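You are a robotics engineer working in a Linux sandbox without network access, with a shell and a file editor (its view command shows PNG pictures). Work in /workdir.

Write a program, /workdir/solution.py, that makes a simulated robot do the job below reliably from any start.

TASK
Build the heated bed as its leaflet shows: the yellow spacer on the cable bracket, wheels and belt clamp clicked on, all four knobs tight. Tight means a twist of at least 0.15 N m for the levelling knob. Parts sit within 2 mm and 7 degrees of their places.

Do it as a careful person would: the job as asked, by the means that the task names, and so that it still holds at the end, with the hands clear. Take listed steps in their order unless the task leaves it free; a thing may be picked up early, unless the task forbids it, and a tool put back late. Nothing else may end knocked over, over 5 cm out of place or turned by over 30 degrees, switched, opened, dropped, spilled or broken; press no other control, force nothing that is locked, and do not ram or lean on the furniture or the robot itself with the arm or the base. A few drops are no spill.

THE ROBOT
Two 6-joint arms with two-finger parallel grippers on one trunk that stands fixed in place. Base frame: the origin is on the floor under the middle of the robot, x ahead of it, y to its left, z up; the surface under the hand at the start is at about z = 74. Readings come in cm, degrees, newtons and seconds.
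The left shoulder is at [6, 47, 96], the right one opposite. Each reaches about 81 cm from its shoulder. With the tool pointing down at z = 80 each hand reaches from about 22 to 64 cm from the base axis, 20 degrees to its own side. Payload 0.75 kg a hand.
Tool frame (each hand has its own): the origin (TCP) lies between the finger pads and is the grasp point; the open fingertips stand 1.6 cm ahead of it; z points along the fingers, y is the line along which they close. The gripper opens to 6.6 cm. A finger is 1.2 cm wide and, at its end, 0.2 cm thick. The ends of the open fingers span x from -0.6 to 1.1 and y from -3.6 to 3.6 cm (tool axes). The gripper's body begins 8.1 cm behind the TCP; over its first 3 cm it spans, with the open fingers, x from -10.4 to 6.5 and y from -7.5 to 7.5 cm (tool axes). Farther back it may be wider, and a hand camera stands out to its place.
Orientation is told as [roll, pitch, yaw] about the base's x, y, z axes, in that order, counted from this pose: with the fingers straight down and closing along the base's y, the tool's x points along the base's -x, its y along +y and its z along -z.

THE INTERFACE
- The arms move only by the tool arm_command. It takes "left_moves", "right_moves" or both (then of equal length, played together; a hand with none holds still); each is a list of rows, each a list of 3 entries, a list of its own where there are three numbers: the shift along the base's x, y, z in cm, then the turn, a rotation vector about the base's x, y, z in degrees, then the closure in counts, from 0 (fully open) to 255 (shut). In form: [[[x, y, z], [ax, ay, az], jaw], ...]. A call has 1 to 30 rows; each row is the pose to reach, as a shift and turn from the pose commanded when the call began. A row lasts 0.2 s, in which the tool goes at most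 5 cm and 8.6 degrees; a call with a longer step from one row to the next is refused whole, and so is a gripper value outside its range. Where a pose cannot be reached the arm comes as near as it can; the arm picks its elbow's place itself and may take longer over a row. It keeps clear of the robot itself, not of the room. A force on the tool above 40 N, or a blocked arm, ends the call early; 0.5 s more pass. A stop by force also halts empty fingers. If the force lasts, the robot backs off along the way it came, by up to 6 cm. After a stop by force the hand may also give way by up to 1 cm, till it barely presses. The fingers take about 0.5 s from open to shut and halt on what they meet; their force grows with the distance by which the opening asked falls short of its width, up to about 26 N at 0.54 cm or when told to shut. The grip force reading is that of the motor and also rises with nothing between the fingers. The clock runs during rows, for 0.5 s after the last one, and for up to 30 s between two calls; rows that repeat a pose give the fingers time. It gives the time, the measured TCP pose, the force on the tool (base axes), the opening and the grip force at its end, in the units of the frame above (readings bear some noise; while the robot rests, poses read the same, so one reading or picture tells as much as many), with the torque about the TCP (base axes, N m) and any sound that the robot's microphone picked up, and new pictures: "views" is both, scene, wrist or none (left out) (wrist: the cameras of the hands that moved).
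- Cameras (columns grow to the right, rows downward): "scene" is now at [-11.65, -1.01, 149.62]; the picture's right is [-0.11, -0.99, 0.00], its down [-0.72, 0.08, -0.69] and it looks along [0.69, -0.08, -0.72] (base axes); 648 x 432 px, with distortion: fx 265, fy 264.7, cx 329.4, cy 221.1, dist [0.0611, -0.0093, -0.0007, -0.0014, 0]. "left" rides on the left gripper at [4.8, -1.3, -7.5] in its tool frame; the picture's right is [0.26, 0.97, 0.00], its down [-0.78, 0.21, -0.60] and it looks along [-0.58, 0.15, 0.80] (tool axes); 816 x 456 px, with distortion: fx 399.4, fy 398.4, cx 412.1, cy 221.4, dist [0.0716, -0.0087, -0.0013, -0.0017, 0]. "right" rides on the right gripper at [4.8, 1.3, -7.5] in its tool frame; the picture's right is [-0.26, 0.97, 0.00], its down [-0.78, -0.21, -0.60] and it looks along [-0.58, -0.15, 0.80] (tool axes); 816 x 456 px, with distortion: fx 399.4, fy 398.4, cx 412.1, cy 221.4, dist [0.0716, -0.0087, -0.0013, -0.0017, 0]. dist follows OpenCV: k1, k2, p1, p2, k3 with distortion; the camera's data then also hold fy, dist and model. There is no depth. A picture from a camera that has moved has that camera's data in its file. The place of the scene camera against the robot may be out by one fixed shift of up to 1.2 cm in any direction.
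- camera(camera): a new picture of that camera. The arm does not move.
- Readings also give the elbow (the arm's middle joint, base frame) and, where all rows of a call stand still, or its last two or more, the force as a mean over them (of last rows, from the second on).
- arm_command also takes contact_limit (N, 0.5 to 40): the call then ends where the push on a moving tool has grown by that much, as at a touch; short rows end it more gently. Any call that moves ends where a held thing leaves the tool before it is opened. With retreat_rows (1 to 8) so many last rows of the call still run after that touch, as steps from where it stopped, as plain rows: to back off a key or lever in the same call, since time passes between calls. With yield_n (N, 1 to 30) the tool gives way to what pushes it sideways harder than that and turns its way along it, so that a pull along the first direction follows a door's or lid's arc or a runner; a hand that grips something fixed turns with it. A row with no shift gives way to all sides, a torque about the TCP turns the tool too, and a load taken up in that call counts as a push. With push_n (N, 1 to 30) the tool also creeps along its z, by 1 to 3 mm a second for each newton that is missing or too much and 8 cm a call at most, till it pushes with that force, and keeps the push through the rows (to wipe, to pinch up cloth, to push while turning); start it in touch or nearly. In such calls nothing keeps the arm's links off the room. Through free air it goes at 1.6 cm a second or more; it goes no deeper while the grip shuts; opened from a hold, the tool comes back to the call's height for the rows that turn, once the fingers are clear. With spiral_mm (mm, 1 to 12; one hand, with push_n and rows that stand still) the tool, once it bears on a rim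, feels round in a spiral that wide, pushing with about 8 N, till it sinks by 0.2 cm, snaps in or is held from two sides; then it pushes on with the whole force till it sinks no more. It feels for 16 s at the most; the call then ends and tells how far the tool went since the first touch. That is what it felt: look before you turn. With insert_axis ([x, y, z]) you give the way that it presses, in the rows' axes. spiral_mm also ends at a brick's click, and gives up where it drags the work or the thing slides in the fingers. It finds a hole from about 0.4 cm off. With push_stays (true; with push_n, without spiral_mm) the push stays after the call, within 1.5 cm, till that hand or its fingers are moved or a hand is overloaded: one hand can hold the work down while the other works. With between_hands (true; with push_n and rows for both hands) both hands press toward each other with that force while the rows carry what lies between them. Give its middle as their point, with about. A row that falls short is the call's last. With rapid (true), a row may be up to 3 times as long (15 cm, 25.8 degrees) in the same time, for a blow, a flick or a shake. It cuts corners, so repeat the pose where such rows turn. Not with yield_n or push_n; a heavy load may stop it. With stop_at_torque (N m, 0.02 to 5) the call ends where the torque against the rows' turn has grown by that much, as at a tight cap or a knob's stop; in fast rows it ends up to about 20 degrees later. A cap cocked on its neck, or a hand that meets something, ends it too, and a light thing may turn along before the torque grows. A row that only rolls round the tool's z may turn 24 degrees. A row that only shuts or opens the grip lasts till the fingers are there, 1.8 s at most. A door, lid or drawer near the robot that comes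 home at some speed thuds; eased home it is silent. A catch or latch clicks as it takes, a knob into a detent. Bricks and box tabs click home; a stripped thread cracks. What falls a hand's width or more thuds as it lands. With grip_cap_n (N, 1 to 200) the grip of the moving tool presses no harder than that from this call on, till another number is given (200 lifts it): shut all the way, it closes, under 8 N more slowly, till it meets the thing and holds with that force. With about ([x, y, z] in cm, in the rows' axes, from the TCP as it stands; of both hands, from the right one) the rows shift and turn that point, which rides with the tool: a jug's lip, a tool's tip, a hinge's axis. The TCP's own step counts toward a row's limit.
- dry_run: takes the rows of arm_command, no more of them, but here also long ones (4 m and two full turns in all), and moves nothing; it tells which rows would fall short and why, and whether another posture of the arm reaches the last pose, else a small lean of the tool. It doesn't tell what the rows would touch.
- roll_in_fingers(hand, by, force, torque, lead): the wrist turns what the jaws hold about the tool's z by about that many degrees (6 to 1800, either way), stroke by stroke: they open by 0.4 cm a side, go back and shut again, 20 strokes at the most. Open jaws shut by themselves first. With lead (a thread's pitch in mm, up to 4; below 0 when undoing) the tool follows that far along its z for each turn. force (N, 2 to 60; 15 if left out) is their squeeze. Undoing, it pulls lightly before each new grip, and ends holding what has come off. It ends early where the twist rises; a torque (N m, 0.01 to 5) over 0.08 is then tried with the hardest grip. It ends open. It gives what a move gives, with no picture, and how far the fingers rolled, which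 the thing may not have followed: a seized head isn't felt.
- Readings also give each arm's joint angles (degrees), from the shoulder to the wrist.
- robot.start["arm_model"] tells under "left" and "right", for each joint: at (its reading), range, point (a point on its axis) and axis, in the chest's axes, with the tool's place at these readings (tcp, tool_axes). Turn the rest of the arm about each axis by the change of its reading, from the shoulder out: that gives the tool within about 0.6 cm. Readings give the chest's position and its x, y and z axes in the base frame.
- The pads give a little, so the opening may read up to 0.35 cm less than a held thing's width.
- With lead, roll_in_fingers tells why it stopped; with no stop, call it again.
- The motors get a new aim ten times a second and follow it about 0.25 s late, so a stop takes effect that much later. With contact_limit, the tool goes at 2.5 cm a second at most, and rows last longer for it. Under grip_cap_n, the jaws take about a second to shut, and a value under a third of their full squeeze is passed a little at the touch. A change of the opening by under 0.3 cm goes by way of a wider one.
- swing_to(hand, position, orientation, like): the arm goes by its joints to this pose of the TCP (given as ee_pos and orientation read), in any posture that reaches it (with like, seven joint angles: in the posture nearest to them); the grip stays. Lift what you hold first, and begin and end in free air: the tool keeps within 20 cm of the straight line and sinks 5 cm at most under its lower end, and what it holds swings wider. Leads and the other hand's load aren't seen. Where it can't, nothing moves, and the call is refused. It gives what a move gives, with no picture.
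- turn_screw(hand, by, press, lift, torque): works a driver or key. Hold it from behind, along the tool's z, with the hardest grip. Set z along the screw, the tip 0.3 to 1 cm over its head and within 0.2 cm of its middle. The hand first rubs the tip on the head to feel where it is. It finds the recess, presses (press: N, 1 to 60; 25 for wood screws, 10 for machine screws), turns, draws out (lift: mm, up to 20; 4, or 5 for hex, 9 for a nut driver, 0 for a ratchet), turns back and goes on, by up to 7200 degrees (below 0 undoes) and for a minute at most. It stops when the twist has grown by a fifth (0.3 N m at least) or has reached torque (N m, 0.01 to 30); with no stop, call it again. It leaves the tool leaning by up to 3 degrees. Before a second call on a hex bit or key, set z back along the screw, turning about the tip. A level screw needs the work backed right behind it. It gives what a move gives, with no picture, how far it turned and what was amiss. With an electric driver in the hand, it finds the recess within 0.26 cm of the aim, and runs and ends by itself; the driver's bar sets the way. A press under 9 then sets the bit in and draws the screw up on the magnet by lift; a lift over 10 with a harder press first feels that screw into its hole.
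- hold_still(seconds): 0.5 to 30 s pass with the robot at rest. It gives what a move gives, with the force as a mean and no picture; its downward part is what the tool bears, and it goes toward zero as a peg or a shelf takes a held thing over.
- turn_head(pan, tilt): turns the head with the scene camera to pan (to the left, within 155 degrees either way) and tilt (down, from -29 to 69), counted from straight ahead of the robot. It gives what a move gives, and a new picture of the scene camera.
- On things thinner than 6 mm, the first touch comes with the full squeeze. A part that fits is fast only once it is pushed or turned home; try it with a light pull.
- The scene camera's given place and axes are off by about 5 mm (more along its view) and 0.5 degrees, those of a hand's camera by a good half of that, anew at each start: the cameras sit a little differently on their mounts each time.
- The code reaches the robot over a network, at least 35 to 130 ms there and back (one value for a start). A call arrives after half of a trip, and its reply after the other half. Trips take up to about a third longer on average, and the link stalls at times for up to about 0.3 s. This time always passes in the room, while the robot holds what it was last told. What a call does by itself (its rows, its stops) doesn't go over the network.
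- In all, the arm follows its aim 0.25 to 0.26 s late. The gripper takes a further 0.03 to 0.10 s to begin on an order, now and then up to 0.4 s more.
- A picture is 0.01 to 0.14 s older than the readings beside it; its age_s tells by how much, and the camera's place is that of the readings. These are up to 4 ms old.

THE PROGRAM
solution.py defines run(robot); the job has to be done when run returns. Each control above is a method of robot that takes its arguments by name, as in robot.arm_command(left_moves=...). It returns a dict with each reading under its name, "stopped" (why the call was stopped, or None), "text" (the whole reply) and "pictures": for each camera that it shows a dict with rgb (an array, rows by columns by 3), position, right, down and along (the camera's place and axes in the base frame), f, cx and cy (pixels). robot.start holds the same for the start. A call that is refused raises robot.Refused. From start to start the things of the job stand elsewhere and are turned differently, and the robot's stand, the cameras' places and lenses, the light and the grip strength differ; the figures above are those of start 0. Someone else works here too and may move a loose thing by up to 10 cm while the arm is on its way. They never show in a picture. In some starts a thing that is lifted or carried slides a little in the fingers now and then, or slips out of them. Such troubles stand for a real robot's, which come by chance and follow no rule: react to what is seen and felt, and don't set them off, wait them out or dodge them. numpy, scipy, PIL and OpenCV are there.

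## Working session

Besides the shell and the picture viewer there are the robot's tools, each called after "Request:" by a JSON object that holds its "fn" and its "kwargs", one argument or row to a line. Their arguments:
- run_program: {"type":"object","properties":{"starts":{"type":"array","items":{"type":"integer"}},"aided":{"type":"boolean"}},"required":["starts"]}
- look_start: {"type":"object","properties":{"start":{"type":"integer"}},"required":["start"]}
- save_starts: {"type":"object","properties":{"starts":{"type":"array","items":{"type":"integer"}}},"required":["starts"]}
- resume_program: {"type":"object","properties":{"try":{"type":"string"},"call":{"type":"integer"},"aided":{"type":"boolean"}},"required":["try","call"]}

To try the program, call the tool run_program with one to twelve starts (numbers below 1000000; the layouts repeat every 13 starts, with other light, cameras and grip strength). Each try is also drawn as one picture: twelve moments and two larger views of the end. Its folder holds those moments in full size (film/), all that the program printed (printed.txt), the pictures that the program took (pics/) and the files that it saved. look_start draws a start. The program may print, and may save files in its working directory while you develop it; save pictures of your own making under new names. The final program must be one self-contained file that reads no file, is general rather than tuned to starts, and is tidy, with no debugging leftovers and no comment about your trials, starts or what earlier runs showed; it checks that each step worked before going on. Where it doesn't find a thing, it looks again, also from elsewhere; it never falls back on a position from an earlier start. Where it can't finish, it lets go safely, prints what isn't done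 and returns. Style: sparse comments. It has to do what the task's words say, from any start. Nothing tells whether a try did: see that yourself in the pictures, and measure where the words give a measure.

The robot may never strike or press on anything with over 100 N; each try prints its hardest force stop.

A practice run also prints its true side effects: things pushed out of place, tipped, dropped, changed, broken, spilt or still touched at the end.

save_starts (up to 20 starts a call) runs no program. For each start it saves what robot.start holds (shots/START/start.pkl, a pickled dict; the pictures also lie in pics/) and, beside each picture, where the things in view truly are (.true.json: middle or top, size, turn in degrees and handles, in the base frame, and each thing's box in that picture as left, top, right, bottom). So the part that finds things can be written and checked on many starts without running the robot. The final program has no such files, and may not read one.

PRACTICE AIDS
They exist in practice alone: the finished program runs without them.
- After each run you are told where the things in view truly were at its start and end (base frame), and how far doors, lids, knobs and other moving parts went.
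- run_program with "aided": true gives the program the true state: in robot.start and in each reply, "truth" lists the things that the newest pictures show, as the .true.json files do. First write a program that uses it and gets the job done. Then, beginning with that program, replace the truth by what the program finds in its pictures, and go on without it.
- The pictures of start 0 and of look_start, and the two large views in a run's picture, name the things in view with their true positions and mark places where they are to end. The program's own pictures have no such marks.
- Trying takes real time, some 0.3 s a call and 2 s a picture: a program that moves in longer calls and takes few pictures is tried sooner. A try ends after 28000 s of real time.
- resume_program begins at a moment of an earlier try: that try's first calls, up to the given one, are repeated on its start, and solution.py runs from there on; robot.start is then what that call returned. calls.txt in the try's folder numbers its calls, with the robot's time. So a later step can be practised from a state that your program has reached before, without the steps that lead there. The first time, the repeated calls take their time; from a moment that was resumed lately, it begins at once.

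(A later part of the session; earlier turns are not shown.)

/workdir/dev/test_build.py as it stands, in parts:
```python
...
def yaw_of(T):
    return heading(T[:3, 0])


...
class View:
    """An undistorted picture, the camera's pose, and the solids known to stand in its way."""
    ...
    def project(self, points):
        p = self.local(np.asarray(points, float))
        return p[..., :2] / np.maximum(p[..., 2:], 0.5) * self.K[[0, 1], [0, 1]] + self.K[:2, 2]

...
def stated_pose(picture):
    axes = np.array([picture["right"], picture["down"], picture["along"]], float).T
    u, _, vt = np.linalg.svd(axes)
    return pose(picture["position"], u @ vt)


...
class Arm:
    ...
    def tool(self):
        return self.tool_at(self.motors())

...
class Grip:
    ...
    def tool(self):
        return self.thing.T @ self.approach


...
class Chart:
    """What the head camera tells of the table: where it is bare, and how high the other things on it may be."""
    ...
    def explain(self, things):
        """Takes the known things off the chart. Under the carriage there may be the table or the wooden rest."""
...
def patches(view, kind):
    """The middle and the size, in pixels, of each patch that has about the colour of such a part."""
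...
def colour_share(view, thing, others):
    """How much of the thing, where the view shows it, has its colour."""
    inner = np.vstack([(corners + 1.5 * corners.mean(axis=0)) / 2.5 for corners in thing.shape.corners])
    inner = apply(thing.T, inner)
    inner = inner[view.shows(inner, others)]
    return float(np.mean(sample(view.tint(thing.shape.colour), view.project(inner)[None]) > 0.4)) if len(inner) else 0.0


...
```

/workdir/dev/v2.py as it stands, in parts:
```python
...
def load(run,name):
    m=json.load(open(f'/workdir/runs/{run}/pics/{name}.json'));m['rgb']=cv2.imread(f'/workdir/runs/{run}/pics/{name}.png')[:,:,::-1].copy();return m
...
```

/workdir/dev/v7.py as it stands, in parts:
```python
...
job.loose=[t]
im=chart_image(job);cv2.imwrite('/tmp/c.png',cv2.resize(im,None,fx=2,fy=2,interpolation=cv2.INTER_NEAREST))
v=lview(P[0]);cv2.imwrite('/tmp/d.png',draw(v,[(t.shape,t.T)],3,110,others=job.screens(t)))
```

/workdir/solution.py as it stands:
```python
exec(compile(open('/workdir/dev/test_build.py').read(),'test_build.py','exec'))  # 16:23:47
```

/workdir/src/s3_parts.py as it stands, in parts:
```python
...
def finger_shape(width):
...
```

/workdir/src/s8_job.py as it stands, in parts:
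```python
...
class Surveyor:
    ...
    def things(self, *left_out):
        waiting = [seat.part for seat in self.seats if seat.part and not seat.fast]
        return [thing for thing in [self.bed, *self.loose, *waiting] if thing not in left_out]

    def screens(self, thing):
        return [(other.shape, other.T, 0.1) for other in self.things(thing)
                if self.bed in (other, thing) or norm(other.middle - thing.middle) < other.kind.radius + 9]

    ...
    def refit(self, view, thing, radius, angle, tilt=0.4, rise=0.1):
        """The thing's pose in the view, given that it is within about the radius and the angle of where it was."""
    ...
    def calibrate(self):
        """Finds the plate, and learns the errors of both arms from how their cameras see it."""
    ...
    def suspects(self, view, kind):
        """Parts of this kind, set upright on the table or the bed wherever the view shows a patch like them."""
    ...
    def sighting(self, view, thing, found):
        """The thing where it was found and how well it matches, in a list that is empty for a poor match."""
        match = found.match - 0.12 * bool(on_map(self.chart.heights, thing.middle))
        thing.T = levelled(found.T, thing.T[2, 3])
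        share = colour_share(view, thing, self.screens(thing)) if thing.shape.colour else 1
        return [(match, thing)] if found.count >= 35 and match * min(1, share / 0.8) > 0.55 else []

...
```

```bash
cd /workdir; python3 dev/final.py /tmp/final_038.py; sed -n '/\[83\] DROP/,/\[180\] TROUBLE/p' runs/037_start92/out.txt | cut -c1-190 | head -70; ls runs/037_start92/pics | sed -n 1,400p | grep png | awk -F_ '$1>=84 && $1<=110' | tr '\n' ' '
```

```text
unused def run
2182 lines
[83] DROP the bracket 1.2 t 183.0
[84] TROUBLE dropped on purpose t 184.6
[88]   bed [ 0.01 -0.02  0.01  0.11  0.09 -0.06] 0.67 846
[91]   load [ 0.08 -0.01 -0.07 -0.86  0.48 -0.81] 0.0 0 [0.0, 0.0, -0.0, -0.0, -0.0, -0.0, -0.0, -0.0, -0.0, -0.0]
[92]    land [ 0.06 -0.01 -0.12 -0.09 -0.02  0.24] 0.8 [ 0.   -0.19  0.1   0.    0.12  0.  ]
[93]   lowered [ 0.08 -0.04 -0.21 -0.14 -0.11  0.2 ] [-6.3  3.2  2.7]
[97]   track bracket [ 0.09 -0.01  0.01  0.16 -0.21 -0.39] 0.02 104
[97] TROUBLE the bracket is not where it was seen t 212.9
[103]   bed [-0.03 -0.02  0.    0.07  0.09  0.07] 0.67 844
[103]    guess [41.8 28.6 75.5] 0.62098575
[103]    guess [ 52.  -14.6  75.5] 0.40742898
[103]    guess [ 31.6 -19.4  75.5] 0.38114098
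[103]    guess [27.4 38.8 75.5] 0.37014237
[103]    guess [57.4 -1.4 75.5] 0.37007642
[103]    guess [42.4 40.  75.5] 0.3563633
[103]    guess [79.   5.2 75.5] 0.35613117
[103]    guess [ 44.8 -19.4  75.5] 0.35571998
[103]    guess [ 30.4 -24.2  75.5] 0.35469937
[103]    guess [24.4 12.4 75.5] 0.35323948
[103]    guess [75.4 31.  75.5] 0.34185478
[103]    guess [24.4  5.2 75.5] 0.34144297
[103]    guess [78.4 42.4 75.5] 0.3346498
[103]    guess [27.4 34.6 75.5] 0.32939702
[103]    guess [ 46.6 -29.   75.5] 0.31844926
[103]    guess [27.4 29.2 75.5] 0.3141886
[103]    guess [ 51.4 -32.   75.5] 0.31392276
[103]    guess [55.6 22.6 75.5] 0.3128243
[103]    guess [57.4  2.8 75.5] 0.30786434
[103]    guess [24.4  0.4 75.5] 0.30579504
[103]    guess [85.6 -3.8 75.5] 0.30346012
[103]    guess [72.4 40.  75.5] 0.30301306
[103]    guess [40.6  2.2 75.5] 0.29932135
[103]    guess [57.4 -5.6 75.5] 0.29565465
[103]    guess [64.6 42.4 75.5] 0.28897202
[103]    guess [76.6 26.2 75.5] 0.2861796
[103]    guess [ 41.8 -15.8  75.5] 0.2806326
[106]  carriage? [41.8 28.6 75. ] [(0.81, 427), (0.25, 432), (0.81, 427), (0.36, 428)]
[180] SURVEY car[41.6 28.1] yel[ 62.8 -17. ] ora[ 49.4 -20.7] ora[ 60.9 -12.3] ora[ 50.1 -27.9] whe[24.  -4.5] whe[ 41.5 -28.8] whe[ 63.9 -23.4] whe[ 45.9 -34.2] bel[ 37.8 -22.1] kno[ 26.1 -
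[180] TROUBLE the carriage may lie on a part, and there is no room for it t 362.0
089_left.png 096_left.png 098_left.png 109_scene.png 
```

```bash
cd /workdir; grep -n "def " src/s7_world.py src/s8_job.py src/s9_job.py | cut -c1-150; sed -n '/def take_stock/,/def finish/p' src/s9_job.py
```

```text
src/s7_world.py:9:def cells(points):
src/s7_world.py:14:def on_map(layer, points):
src/s7_world.py:19:def grown(layer, margin):
src/s7_world.py:24:def bridged(layer, margin):
src/s7_world.py:28:def relief(things):
src/s7_world.py:38:    def __init__(self, kind, T, shape=None):
src/s7_world.py:42:    def middle(self):
src/s7_world.py:45:    def apart_from(self, things):
src/s7_world.py:55:    def __init__(self, heights):
src/s7_world.py:58:    def space(self, points):
src/s7_world.py:66:    def __init__(self, arm, thing, pinch, facing, lean, skew):
src/s7_world.py:72:    def tool(self):
src/s7_world.py:79:    def __init__(self, name, kind, T, entry):
src/s7_world.py:84:    def twist(self, arm):
src/s7_world.py:88:    def turns(self):
src/s7_world.py:93:def leaflet_steps():
src/s7_world.py:94:    def on_screw(name, kind, k, z):
src/s7_world.py:109:def assembly(seats):
src/s7_world.py:119:def map_points(z):
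src/s7_world.py:123:def shadow(view, things):
src/s7_world.py:133:def hull_of(layer):
src/s7_world.py:137:def depth_in(layer):
src/s7_world.py:144:    def __init__(self, view, bed):
src/s7_world.py:162:    def explain(self, things):
src/s7_world.py:176:def patches(view, kind):
src/s7_world.py:190:def colour_share(view, thing, others):
src/s7_world.py:198:def carriage_guesses(view, area):
src/s7_world.py:209:    def alike(points, yaw):
src/s7_world.py:222:def footprint(*things):
src/s7_world.py:226:def trailed(T, screw, shifts):
src/s8_job.py:14:    def __init__(self, robot):
src/s8_job.py:23:    def things(self, *left_out):
src/s8_job.py:27:    def screens(self, thing):
src/s8_job.py:31:    def room(self, *left_out):
src/s8_job.py:34:    def nearer(self, point):
src/s8_job.py:37:    def park(self, arm):
src/s8_job.py:42:    def use(self, arm):
src/s8_job.py:47:    def overview(self):
src/s8_job.py:53:    def view_from(self, arm, point, distance=32, roll=0, lean=-20):
src/s8_job.py:63:    def refit(self, view, thing, radius, angle, tilt=0.4, rise=0.1):
src/s8_job.py:75:    def sight_bed(self, view, radius, angle):
src/s8_job.py:90:    def track_bed(self, view, radius, angle):
src/s8_job.py:97:    def track(self, view, thing, radius, angle):
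src/s8_job.py:113:    def track_load(self, arm, view, radius):
src/s8_job.py:139:    def calibrate(self):
src/s8_job.py:167:    def find_bed(self):
src/s8_job.py:184:    def find_carriage(self, view):
src/s8_job.py:199:    def suspects(self, view, kind):
src/s8_job.py:212:    def sighting(self, view, thing, found):
src/s8_job.py:219:    def toppled_sighting(self, view, suspect):
src/s8_job.py:237:    def survey(self):
src/s8_job.py:248:        def best(kind, least):
src/s8_job.py:285:    def rate(self, arm, tool, points, room, slack=0.0):
src/s8_job.py:295:    def grips(self, thing, leans, room, any_way=False):
src/s8_job.py:309:    def ends(self, arm, pinch, hold, places, room, slack=0.0):
src/s8_job.py:317:    def places_at(self, seat):
src/s8_job.py:320:    def cleared(self, arm, tool):
src/s8_job.py:326:    def direct(self, thing, seat, room):
src/s8_job.py:338:    def free_places(self, thing, keep_out, bound_for=None):
src/s8_job.py:369:    def move_aside(self, things, keep_out=0, seat=None):
src/s8_job.py:400:    def righting(self, thing, goal, room):
src/s8_job.py:409:    def stand_up(self, thing):
src/s8_job.py:435:    def set_down(self, arm):
src/s8_job.py:445:    def backed_off(tool, distance):
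src/s8_job.py:449:    def close_on(self, grip):
src/s8_job.py:459:    def take(self, grip):
src/s8_job.py:470:    def pick(self, grip):
src/s8_job.py:478:    def release(self, arm):
src/s8_job.py:488:    def put(self, arm, place):
src/s8_job.py:501:    def lower(arm, place, most, step):
src/s8_job.py:512:    def watch(self, arm, slide, radius, angle):
src/s8_job.py:524:    def mate(self, arm, seat):
src/s8_job.py:533:        def tool_at(bed, height):
src/s8_job.py:536:        def sunk():
src/s9_job.py:11:    def stretches(self, poses):
src/s9_job.py:20:    def bed_in_reach(self):
src/s9_job.py:23:    def plan_pull(self):
src/s9_job.py:53:    def pull_bed(self):
src/s9_job.py:86:    def inspect(self, seat, view):
src/s9_job.py:107:    def fasten(self, seat):
src/s9_job.py:115:    def click(self, arm, seat, place, snaps):
src/s9_job.py:127:    def hand_over(self, arm, seat):
src/s9_job.py:132:    def mount(self, grip, seat):
src/s9_job.py:163:    def stroke(self, arm, seat, angle):
src/s9_job.py:180:    def nip_up(self, arm, seat):
src/s9_job.py:193:    def tighten(self, arm, seat):
src/s9_job.py:222:    def resume_tightening(self, seat):
src/s9_job.py:232:    def uncover(self, covered):
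src/s9_job.py:238:    def clear_round(self, things):
src/s9_job.py:246:    def fill(self, seat):
src/s9_job.py:261:    def advance(self):
src/s9_job.py:276:    def free_hand(self, arm):
src/s9_job.py:286:    def take_stock(self):
src/s9_job.py:311:    def work(self):
src/s9_job.py:329:    def build(self):
src/s9_job.py:339:    def finish(self):
src/s9_job.py:351:def run(robot):
    def take_stock(self):
        if self.active:
            self.free_hand(self.active)
        if self.head is None:
            self.calibrate()
            self.chart = Chart(self.overview(), self.bed)
        else:
            self.find_bed()
        for arm in self.arms:
            if arm.load:
                self.chart.explain(self.things(arm.load))
                self.use(arm)
                self.set_down(arm)
                self.chart = Chart(self.overview(), self.bed)
        for seat in self.seats:
            if not seat.fast and seat.kind is not KNOB:
                seat.part = None
            elif not seat.fast and seat.part:
                seat.part.T = self.bed.T @ seat.T
        self.survey()
        for seat, thing in itertools.product(self.steps[-1], self.loose.copy()):
            if thing.kind is KNOB and not seat.part and norm((thing.T - self.bed.T @ seat.T)[:3, 3]) < 0.8:
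                self.loose.remove(thing)
                seat.part = thing

    def work(self):
        """Goes on until every seat is done or nothing helps any more; returns whether they are done."""
        for _ in range(120):
            if all(seat.fast for seat in self.seats):
                return True
            if self.setbacks > 7:
                break
            try:
                if self.lost:
                    self.take_stock()
                    self.lost = False
                self.advance()
            except Trouble as trouble:
                print(f"Trouble: {trouble}")
                say('TROUBLE', trouble, 't', self.link.reply['t'])
                self.lost, self.setbacks = True, self.setbacks + 1
        return False

    def build(self):
        """Tightening one knob may ease the others, so at the end each is tried once more."""
        for seat in self.steps[-1]:
            if not self.work():
                return
            say('AGAIN', seat.name)
            seat.fast, seat.part.T = False, self.bed.T @ seat.T @ flat(0, 0, 0, seat.yaw)
            self.bed.shape = assembly(self.seats)
        self.work()

    def finish(self):
```

```bash
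cd /workdir; sed -n '184,284p' src/s8_job.py; sed -n '232,275p' src/s9_job.py; cat dev/v11.py | head -50
```

```text
    def find_carriage(self, view):
        """Looks closely at what may be the carriage in the view; returns whether it was."""
        for T in carriage_guesses(view, self.chart.table):
            close = self.view_from(self.nearer(T[:3, 3]), T[:3, 3], 30)
            starts = [pose(view.cast(view.project(T[:3, 3]), TABLE + z), T[:3, :3] @ rot_z(yaw))
                      for z in (1.0, 2.8) for yaw in (0, 90) if close]
            fits = [self.refit(close, Thing(CARRIAGE, start), 3.0, 8, 6, 1) for start in starts]
            say(' carriage?', T[:3, 3], [(round(f.match, 2), f.count) for f in fits])
            found = max(fits, key=lambda found: found.match * (found.count > 120), default=Fit(T))
            if found.match > 0.5 and found.count > 120:
                self.loose.append(Thing(CARRIAGE, found.T))
                self.chart.explain(self.things())
                return True
        return False

    def suspects(self, view, kind):
        """Parts of this kind, set upright on the table or the bed wherever the view shows a patch like them."""
        floors = np.maximum(cv2.medianBlur(relief([self.bed]), 5), TABLE)
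        for pixel, size in patches(view, kind):
            for z in TABLE + np.array([DECK + CARRIAGE_TOP, PLATE_TOP, 0]):
                middle = view.cast(pixel, z + kind.middle[2])
                if on_map(floors, middle) > z - 0.1 and (z < TABLE + 1 or self.steps[2][0].fast):
                    break
            thing = Thing(kind, pose(middle - kind.middle))
            expected = cv2.contourArea(cv2.convexHull(np.float32(view.project(apply(thing.T, kind.corners)))))
            if norm(middle - view.eye) < 55 and on_map(self.chart.area, middle) and 0.25 < size / expected < 2:
                yield thing

    def sighting(self, view, thing, found):
        """The thing where it was found and how well it matches, in a list that is empty for a poor match."""
        match = found.match - 0.12 * bool(on_map(self.chart.heights, thing.middle))
        thing.T = levelled(found.T, thing.T[2, 3])
        share = colour_share(view, thing, self.screens(thing)) if thing.shape.colour else 1
        return [(match, thing)] if found.count >= 35 and match * min(1, share / 0.8) > 0.55 else []

    def toppled_sighting(self, view, suspect):
        """The best match of a part that lies fallen over where the suspect stands."""
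        kind, floor, others, starts = suspect.kind, suspect.T[2, 3], self.screens(suspect), []
        if not view.shows(suspect.middle, others)[0] or view.shows(apply(suspect.T, kind.corners)).mean() < 0.9:
            return []
        for tilt, spin in FALLEN[kind]:
            R = rot_y(tilt) @ rot_z(spin)
            middle = view.cast(view.project(suspect.middle), floor - ((kind.corners - kind.middle) @ R[2]).min())
            starts += [pose(middle, rot_z(yaw) @ R) @ pose(-kind.middle) for yaw in ALL_ROUND]
        swept = sweep(view.tinted(kind.shape), kind.shape, starts, grid(0.8, 0.1), 2.0, others)[:10]
        fits = [search(view, kind.shape, [T], grid(0.2, 0.05), 1.5, belief([1, 1, 0.15], 6), None, others)
                for _, T in swept]
        found = max(fits, key=lambda found: found.match * (found.count >= 35), default=Fit(starts[0]))
        x, y, z = found.T[2, :3]
        lying = Toppled(kind, heading((z, np.hypot(x, y))), heading((-x, y)))
        found.T = found.T @ inv(lying.attitude)
        return self.sighting(view, Thing(lying, suspect.T), found)

    def survey(self):
        """Finds all the loose parts anew, from more sides as long as some are missing.

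        A part that is still missing then is taken to have toppled, if parts of its kind have been handled.
        """
        first = self.nearer(np.mean([thing.middle for thing in self.loose], axis=0)) if self.loose else self.arms[0]
        self.loose, seen, fallen = [], [], []
        wanted = {kind: sum(seat.kind is kind and not seat.part for seat in self.seats) for kind in KINDS}
        self.chart.explain(self.things())
        no_carriage = wanted.pop(CARRIAGE) and not self.find_carriage(self.chart.view)

        def best(kind, least):
            chosen = []
            for match, thing in sorted(seen, key=lambda item: -item[0]):
                if thing.kind.upright is kind and match > least and thing.apart_from(chosen):
                    chosen.append(thing)
            return chosen[:wanted[kind]]

        stops = [(arm, (x, -y * arm.side, TABLE), roll) for roll, points in self.TOURS
                 for arm in sorted(self.arms, key=lambda arm: arm is not first) for x, y in points]
        for k, (arm, point, roll) in enumerate(stops):
            missing = [kind for kind in wanted if len(best(kind, 0.67 if k < 10 else 0.6)) < wanted[kind]]
            view = self.view_from(arm, point, roll=roll) if missing or no_carriage else None
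            if view and no_carriage:
                no_carriage = not self.find_carriage(view)
            known = [thing for kind in wanted for thing in best(kind, 0.6)]
            for kind in missing if view else []:
                for thing in self.suspects(view, kind):
                    if k >= 10 and kind in self.handled and kind in FALLEN and thing.apart_from(known):
                        fallen += self.toppled_sighting(view, thing)
                    seen += self.sighting(view, thing, self.refit(view, thing, 1.0, kind.period / 2))
        for match, thing in fallen:
            if thing.kind.upright in missing:
                agreeing = sum(norm(thing.middle - other.middle) < 0.6 for _, other in fallen)
                seen.append((match - 0.04 * max(3 - agreeing, 0), thing))
        self.loose += [thing for kind in wanted for thing in best(kind, 0)]
        self.chart.explain(self.things())
        say('SURVEY', ' '.join(f'{t.kind.name[:3]}{t.middle[:2].round(1)}' for t in self.loose), 'missing', [k.name for k in missing])


# ---------------------------------------------------------------- handling

class Handler(Surveyor):
    """Takes things from place to place."""

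    # Offsets from a peg, outward and sideways; the tool tends outward as it comes down.
    AIMS = [*[(-0.06, 0)] * 3, (-0.16, 0), (0.04, 0), (-0.06, 0.11), (-0.06, -0.11), *circle((-0.06, 0), 0.2, 7)]

    def uncover(self, covered):
        carriage = [thing for thing in self.loose if thing.kind is CARRIAGE]
        if not self.move_aside(carriage, grown(footprint(*covered), 3.0) if covered else footprint(*carriage)):
            raise Trouble("the carriage may lie on a part, and there is no room for it")
        self.lost = True

    def clear_round(self, things):
        for thing in things:
            near = [other for other in self.loose if other is not thing
                    and norm(other.middle - thing.middle) < other.kind.radius + 8]
            if self.move_aside(near, grown(footprint(thing), 8.0)):
                return True
        return False

    def fill(self, seat):
        """Mounts a part in the seat, or makes one move that has to come before that."""
        self.handled.add(seat.kind)
        things = [thing for thing in self.loose if thing.kind is seat.kind]
        carriage = footprint(*[thing for thing in self.loose if thing.kind is CARRIAGE and seat.kind is not CARRIAGE])
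        free = [thing for thing in things if not np.any(footprint(thing) & carriage)]
        grips = [grip for thing in free for grip in self.direct(thing, seat, self.room(thing))]
        for grip in sorted(grips, key=lambda grip: grip.cost)[:40]:
            if self.cleared(grip.arm, grip.tool):
                return self.mount(grip, seat)
        if not free and carriage.any():
            return self.uncover(things)
        if not (self.move_aside(free, seat=seat) or self.clear_round(free)):
            raise Trouble(f"the {seat.kind.name} cannot be taken" if free else f"no {seat.kind.name} was found")

    def advance(self):
        """Does the next thing that the leaflet asks for; of a step's seats, the farthest comes first."""
        seats = next([seat for seat in step if not seat.fast] for step in self.steps if not all(s.fast for s in step))
        begun = [seat for seat in seats if seat.part]
        toppled = [thing for thing in self.loose if thing.kind is not thing.kind.upright]
        if begun:
            self.resume_tightening(begun[0])
        elif toppled:
            if not (any(map(self.stand_up, toppled)) or self.clear_round(toppled)):
                raise Trouble(f"the {toppled[0].kind.name} has fallen over and cannot be stood up")
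        elif not self.bed_in_reach():
            self.pull_bed()
        else:
            self.fill(max(seats, key=lambda seat: shoulder_distance((self.bed.T @ seat.T)[:3, 3])))

from dv import *
D='/workdir/runs/035_start92/pics/'
def pic(n): return dict(json.load(open(D+n+'.json')),rgb=cv2.imread(D+n+'.png')[:,:,::-1].copy())
names=sorted(os.path.basename(f)[:-4] for f in glob.glob(D+'*.png'))
class R: start=pickle.load(open('/workdir/shots/92/start.pkl','rb'))
job=Job(R())
def wrist(n):
    arm=job.arms[n.endswith('right')];p=pic(n);T=stated_pose(p)@inv(arm.stated_mount)
    job.link.reply={**job.link.reply,arm.name+'_ee_pos':T[:3,3],arm.name+'_orientation':Rotation.from_matrix(T[:3,:3]@TOOL_DOWN).as_euler('xyz',degrees=True),arm.name+'_width':6.6}
    return View(p,arm.tool@arm.mount,[(finger_shape(6.6),arm.tool,arm.doubt)])
Q=[n for n in names if not n.startswith('000')]
job.overview=lambda:View(pic(Q.pop(0)),job.head)
job.view_from=lambda arm,*a,**k:wrist(Q.pop(0)) if Q[0].endswith(arm.name) else None
import dv;dv.say=print
job.calibrate()
for s in job.seats[:5]: s.fast=True
job.bed.shape=assembly(job.seats);B=job.bed.T.copy()
if __name__=='__main__':
  for k in (288,298):
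    Q[:]=[n for n in names if int(n[:3])>=k];job.bed.T=B.copy()
    job.loose=[Thing(CARRIAGE,flat(41.4,27.9,75.4,77))]
    try: job.find_bed();print('found',job.bed.T[:3,3],yaw_of(job.bed.T))
    except Trouble as e: print(e,job.bed.T[:3,3],yaw_of(job.bed.T))
    v=wrist(f'{k+2}_right');job.loose=[]
    slab=Shape();slab.slab(rectangle(-PLATE_HALF, PLATE_HALF, -PLATE_HALF, PLATE_HALF), PLATE_TOP, 64)
    f=job.refit(v,Thing(None,job.bed.T,slab),1.5,4,tilt=.25) if 0 else search(v,slab,[job.bed.T],grid(1.5,.075),2,belief([1.5,1.5,.1],[.25,.25,4]));print('slab',f.match,f.count,difference(f.T,job.bed.T))
    job.view_from=lambda arm,*a,**k_:v
    job.chart.explain(job.things());print(job.find_carriage(job.chart.view),[(t.T[:3,3],yaw_of(t.T)) for t in job.loose]);print(job.sight_bed(v,1.5,4) is not None)
    job.view_from=lambda arm,*a,**k:wrist(Q.pop(0)) if Q[0].endswith(arm.name) else None
```

View /workdir/runs/037_start92/pics/096_left.png

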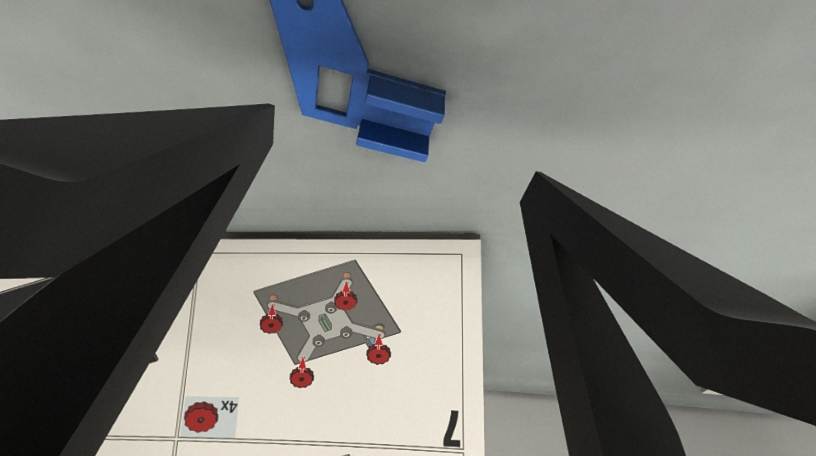

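```bash
cd /workdir; ls runs/037_start92 runs/037_start92/film; ls runs/037_start92/pics | grep png | tr '\n' ' '; sed -n '/def main/,$p' dev/harness.py | head -5; grep -n "pics\|imwrite\|save" dev/harness.py
```

```text
runs/037_start92:
calls.txt
film
film.png
log.pkl
out.txt
p002_scene.png
p004_left.png
p006_left.png
p008_left.png
p010_left.png
p012_left.png
p015_left.png
p017_left.png
p020_right.png
p022_right.png
p024_right.png
p026_right.png
p028_right.png
p031_right.png
p033_right.png
p036_scene.png
p038_left.png
p040_left.png
p042_left.png
p044_left.png
p046_left.png
p048_left.png
p051_right.png
p053_right.png
p055_right.png
p057_right.png
p059_right.png
p062_left.png
p068_left.png
p074_left.png
p076_left.png
p085_scene.png
p087_right.png
p090_left.png
p096_left.png
p100_scene.png
p102_right.png
p105_left.png
p108_right.png
p110_right.png
p112_right.png
p114_right.png
p116_right.png
p119_left.png
p121_left.png
p123_left.png
p125_left.png
p127_left.png
p130_right.png
p132_right.png
p134_right.png
p136_right.png
p138_right.png
p140_right.png
p143_left.png
p145_left.png
p147_left.png
p149_left.png
p151_left.png
p153_left.png
p156_right.png
p158_right.png
p160_right.png
p162_right.png
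p164_right.png
p166_right.png
p169_left.png
p171_left.png
p173_left.png
p175_left.png
p177_left.png
p179_left.png
p182_scene.png
p184_right.png
p187_left.png
p190_right.png
p192_right.png
p194_right.png
p196_right.png
p198_right.png
p201_left.png
p203_left.png
p205_left.png
p207_left.png
p209_left.png
p212_right.png
p214_right.png
p216_right.png
p218_right.png
p220_right.png
p222_right.png
p225_left.png
p227_left.png
p229_left.png
p231_left.png
p233_left.png
p235_left.png
p238_right.png
p240_right.png
p242_right.png
p244_right.png
p246_right.png
p248_right.png
p251_left.png
p253_left.png
p255_left.png
p257_left.png
p259_left.png
p261_left.png
pics
printed.txt
solution.py
start.pkl

runs/037_start92/film:
00_0s.png
01_19s.png
02_44s.png
03_76s.png
04_104s.png
05_137s.png
06_183s.png
07_221s.png
08_282s.png
09_353s.png
10_438s.png
11_520s.png
000_left.png 000_right.png 000_scene.png 004_scene.png 007_left.png 009_left.png 012_left.png 014_left.png 017_left.png 021_left.png 024_left.png 028_right.png 031_right.png 033_right.png 036_right.png 038_right.png 042_right.png 045_right.png 049_scene.png 051_left.png 054_left.png 056_left.png 059_left.png 061_left.png 064_left.png 068_right.png 070_right.png 073_right.png 075_right.png 077_right.png 081_left.png 089_left.png 096_left.png 098_left.png 109_scene.png 111_right.png 115_left.png 122_left.png 126_scene.png 128_right.png 132_left.png 135_right.png 138_right.png 140_right.png 142_right.png 144_right.png 148_left.png 150_left.png 152_left.png 154_left.png 156_left.png 160_right.png 162_right.png 164_right.png 166_right.png 168_right.png 170_right.png 174_left.png 176_left.png 178_left.png 180_left.png 182_left.png 185_left.png 188_right.png 190_right.png 192_right.png 195_right.png 197_right.png 199_right.png 202_left.png 205_left.png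 207_left.png 209_left.png 211_left.png 213_left.png 216_scene.png 218_right.png 221_left.png 225_right.png 227_right.png 229_right.png 231_right.png 233_right.png 237_left.png 239_left.png 241_left.png 243_left.png 245_left.png 248_right.png 250_right.png 253_right.png 255_right.png 257_right.png 259_right.png 262_left.png 264_left.png 266_left.png 268_left.png 271_left.png 273_left.png 276_right.png 278_right.png 280_right.png 282_right.png 284_right.png 287_right.png 290_left.png 292_left.png 294_left.png 296_left.png 298_left.png 300_left.png 14:            LOG.append(dict(name=name,kw=kw,r={k:v for k,v in r.items() if k!='pictures'},pics={c:{k:v for k,v in p.items() if k!='rgb'} for c,p in r.get('pictures',{}).items()}))
16:            for c,p in r.get('pictures',{}).items(): cv2.imwrite(f'p{len(LOG)-1:03d}_{c}.png',p['rgb'][:,:,::-1])
23:def save(): pickle.dump(LOG,open('log.pkl','wb'))
32:    finally: save()
```

View /workdir/runs/037_start92/film.png

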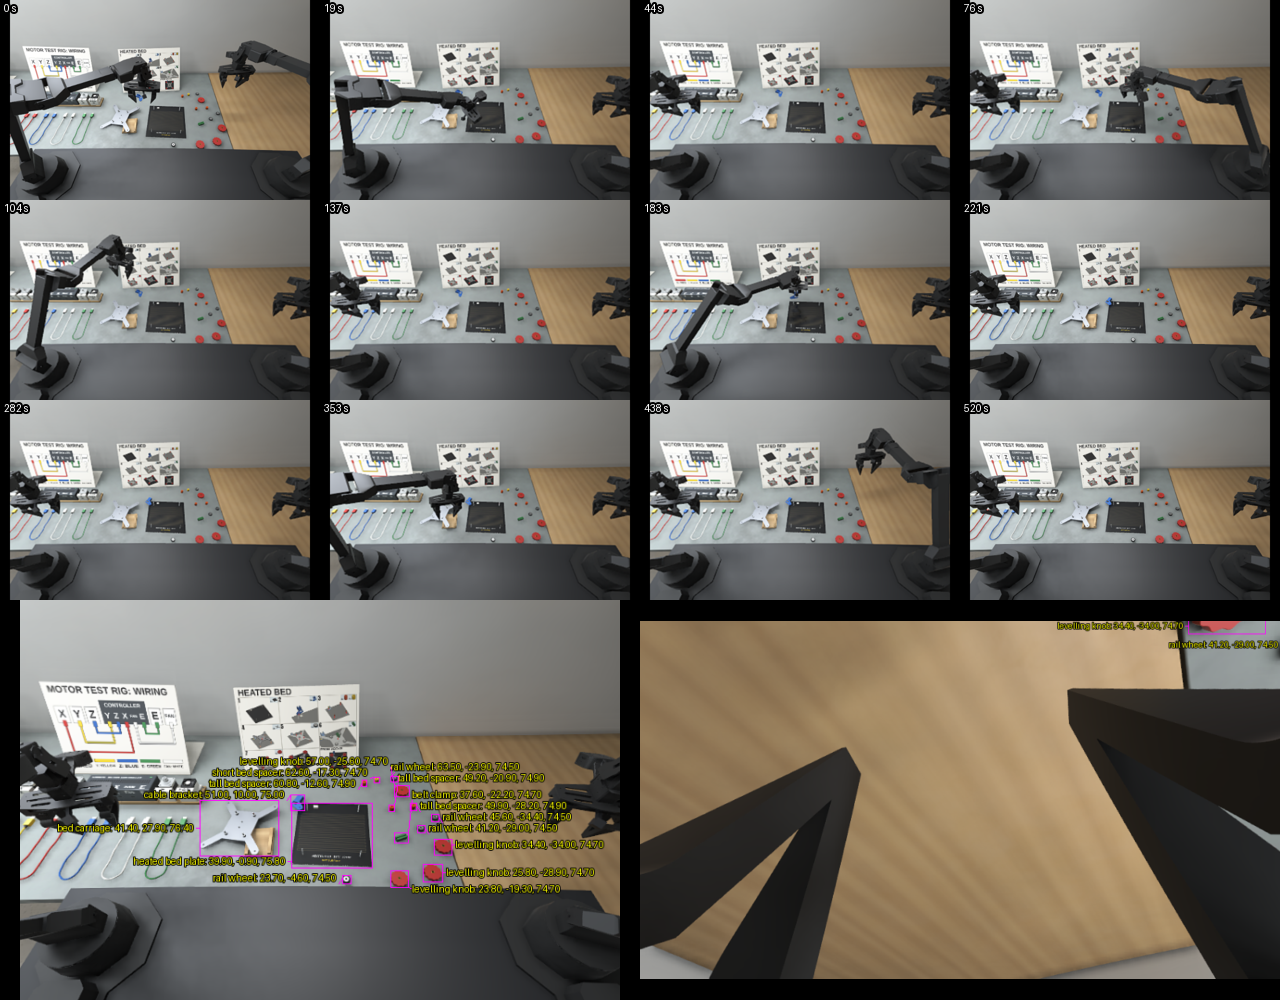

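```bash
cd /workdir/dev; cat > v12.py <<'E'
from dv import *
D='/workdir/runs/037_start92/pics/'
def pic(n): return dict(json.load(open(D+n+'.json')),rgb=cv2.imread(D+n+'.png')[:,:,::-1].copy())
names=sorted(os.path.basename(f)[:-4] for f in glob.glob(D+'*.png'))
class R: start=pickle.load(open('/workdir/shots/92/start.pkl','rb'))
job=Job(R())
def wrist(n):
    arm=job.arms[n.endswith('right')];p=pic(n);T=stated_pose(p)@inv(arm.stated_mount)
    job.link.reply={**job.link.reply,arm.name+'_ee_pos':T[:3,3],arm.name+'_orientation':Rotation.from_matrix(T[:3,:3]@TOOL_DOWN).as_euler('xyz',degrees=True),arm.name+'_width':6.6}
    return View(p,arm.tool@arm.mount,[(finger_shape(6.6),arm.tool,arm.doubt)])
Q=[n for n in names if not n.startswith('000')]
job.overview=lambda:View(pic(Q.pop(0)),job.head)
job.view_from=lambda arm,*a,**k:wrist(Q.pop(0)) if Q[0].endswith(arm.name) else None
job.calibrate()
job.chart=Chart(View(pic('126_scene'),job.head),job.bed);job.loose=[];job.chart.explain(job.things())
print(job.bed.T[:3,3],yaw_of(job.bed.T))
crops=[]
for n in [n for n in names if 128<=int(n[:3])<=185]:
    v=wrist(n);px=v.project(np.array([51,10,75.]))
    if not (0<px[0]<816 and 0<px[1]<456): continue
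    out=[]
    for t in job.suspects(v,BRACKET):
        T0=t.T.copy();f=job.refit(v,t,1.0,BRACKET.period/2)
        s=job.sighting(v,t,f)
        out.append((T0[:3,3].round(1),f.T[:3,3].round(1),round(yaw_of(f.T)),round(f.match,2),f.count,round(colour_share(v,t,job.screens(t)),2),bool(s)))
    print(n,px.round(),[(p.round(),s) for p,s in patches(v,BRACKET)],out)
    im=cv2.copyMakeBorder(cv2.imread(D+n+'.png'),100,100,100,100,0);x,y=px.astype(int);crops.append(im[y:y+200,x:x+200])
cv2.imwrite('/tmp/c.png',cv2.resize(np.hstack(crops[:6]),None,fx=1.3,fy=1.3))
E
time python3 v12.py 2>&1 | tail -30; sed -n '63,74p' ../src/s8_job.py; sed -n '23,30p' ../src/s8_job.py
```

```text
[40.065 -0.643 74.   ] -91.49968833705395
128_right [426. 340.] [(array([431., 347.]), 2539.5), (array([444., 355.]), 134.5)] [(array([49.8,  8.9, 74.3]), array([54.2, 11.3, 74.3]), 134, 0.28, 105, 1.0, False)]
132_left [219. 323.] [(array([226., 326.]), 3366.0), (array([241., 322.]), 222.5)] [(array([50. ,  8.5, 74.3]), array([54.3, 10. , 74.3]), 128, 0.23, 99, 1.0, False)]
135_right [300. 428.] [(array([304., 436.]), 1878.0)] [(array([50.2,  9.2, 74. ]), array([54.1, 10.7, 74. ]), 129, 0.27, 84, 0.93, False)]
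138_right [641. 161.] [(array([408., 335.]), 31.0)] []
148_left [671. 281.] [(array([698., 257.]), 199.0)] []
150_left [424.  63.] [(array([433.,  60.]), 5219.0), (array([449.,  54.]), 452.5)] [(array([49.6,  8.7, 74.3]), array([53.7, 10.4, 74.4]), 133, 0.21, 118, 0.98, False)]
152_left [174.  37.] [(array([183.,  43.]), 5737.0), (array([198.,  37.]), 502.0)] [(array([49.9,  8.5, 74.3]), array([53.9, 10.1, 74.4]), 133, 0.21, 88, 0.97, False)]
154_left [173. 270.] [(array([201., 291.]), 716.0)] []
156_left [358. 447.] [(array([366., 441.]), 1417.5), (array([379., 442.]), 90.0)] [(array([49.5,  8.9, 74. ]), array([48.2,  9.7, 74. ]), -27, 0.57, 33, 0.69, False)]
166_right [734. 208.] [(array([514., 392.]), 32.0)] []
168_right [544. 369.] [(array([550., 377.]), 2395.0), (array([563., 382.]), 147.5)] [(array([50. ,  9.2, 74. ]), array([54.1, 11.5, 74.1]), 137, 0.25, 95, 0.97, False)]
174_left [147. 456.] [(array([150., 446.]), 955.0), (array([777., 267.]), 642.0), (array([797., 162.]), 3354.0)] [(array([48.4,  8.7, 74.3]), array([48.9,  8.6, 74.3]), 4, 0.21, 16, 0.5, False)]
180_left [319. 130.] [(array([326., 130.]), 4075.0), (array([341., 125.]), 345.5)] [(array([49.7,  8.6, 74.3]), array([53.8, 10.3, 74.5]), 132, 0.25, 110, 0.98, False)]
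182_left [472. 253.] [(array([483., 252.]), 2716.0), (array([494., 244.]), 198.0)] [(array([49.9,  8.9, 74.3]), array([54. , 10.1, 74.4]), 121, 0.3, 118, 0.98, False)]
185_left [545. 374.] [(array([539., 364.]), 590.0)] [(array([48.2,  8.4, 74.3]), array([48.5,  9. , 74.3]), 16, 0.27, 32, 0.25, False)]
    def refit(self, view, thing, radius, angle, tilt=0.4, rise=0.1):
        """The thing's pose in the view, given that it is within about the radius and the angle of where it was."""
        others, T = self.screens(thing), thing.T
        distance = norm(view.eye - T[:3, 3]) if thing.kind else view.eye[2] - T[2, 3]
        blur = float(np.clip(round(radius * 40 / distance), 1.5, 4))
        middle = pose(thing.kind.middle if thing.kind else (0, 0, 0))
        step = min(8.0, 3 * blur * distance / 400 / np.radians(norm(np.vstack(thing.shape.corners), axis=1).max()))
        turns = sorted(np.arange(-int(angle / step), int(angle / step) + 1) * step, key=abs)
        starts = [T @ middle @ flat(0, 0, 0, a) @ inv(middle) for a in turns]
        prior = belief([radius, radius, rise], [tilt, tilt, max(angle, 0.3)])
        return search(view, thing.shape, starts, grid(radius, max(radius / 20, 0.04)), blur, prior, None, others)

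    def things(self, *left_out):
        waiting = [seat.part for seat in self.seats if seat.part and not seat.fast]
        return [thing for thing in [self.bed, *self.loose, *waiting] if thing not in left_out]

    def screens(self, thing):
        return [(other.shape, other.T, 0.1) for other in self.things(thing)
                if self.bed in (other, thing) or norm(other.middle - thing.middle) < other.kind.radius + 9]

real	0m27.840s
user	0m27.428s
sys	0m0.467s
```

View /tmp/c.png

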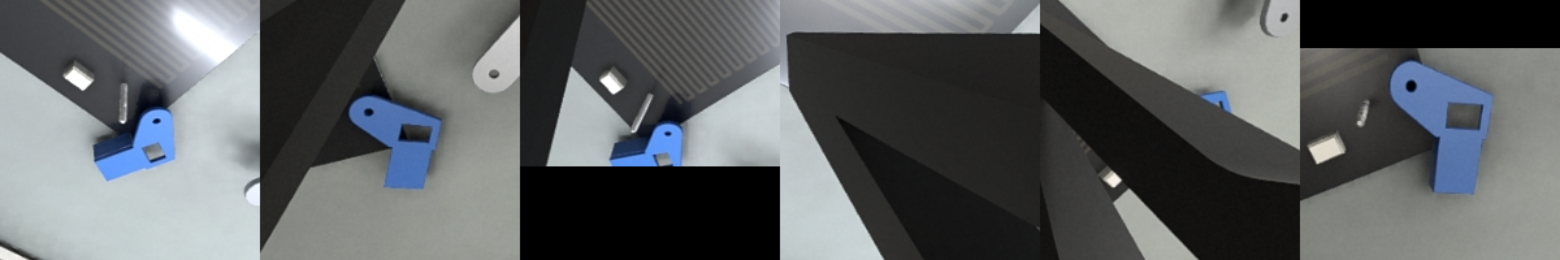

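```bash
cd /workdir; python3 dev/final.py solution.py; cp solution.py dev/old/final_038.py; cp -r src dev/old/src_038; python3 -m py_compile solution.py && echo ok; awk 'length>120' solution.py | wc -l; grep -n "say(\|open(\|pickle\|imread\|imwrite\|truth" solution.py; diff dev/old/final_035.py solution.py
```

```text
unused def run
2182 lines
ok
0
292,293c292
< def plate_shape():
<     """Its y axis points to the edge with the connector, which stands beside the first screw."""
---
> def slab_shape():
295a295,300
>     return shape
> 
> 
> def plate_shape():
>     """Its y axis points to the edge with the connector, which stands beside the first screw."""
>     shape = slab_shape()
477c482
< PLATE = plate_shape()
---
> SLAB, PLATE = slab_shape(), plate_shape()
1358c1363,1366
<         """The bed's pose as this view has it, with the view's own small errors, or None."""
---
>         """The bed's pose as this view has it, with the view's own small errors, or None.
> 
>         Where something hides the plate's face, its outline has to do.
>         """
1363c1371,1373
<         return None
---
>         prior = belief([1.5, 1.5, 0.1], [0.25, 0.25, 4])
>         found = search(view, SLAB, [self.bed.T], grid(1.5, 0.1), 2.0, prior, None, self.screens(self.bed))
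>         return found.T if found.match >= 0.55 and found.count >= 70 else None
1859,1860c1869
<         slab, room = Shape(), self.room(self.bed)
<         slab.solid(PLATE.corners[0])
---
>         room = self.room(self.bed)
1869c1878
<             swept = footprint(*[Thing(None, flat(x, y, TABLE, yaw), slab) for x, y, yaw in stages])
---
>             swept = footprint(*[Thing(None, flat(x, y, TABLE, yaw), SLAB) for x, y, yaw in stages])
```

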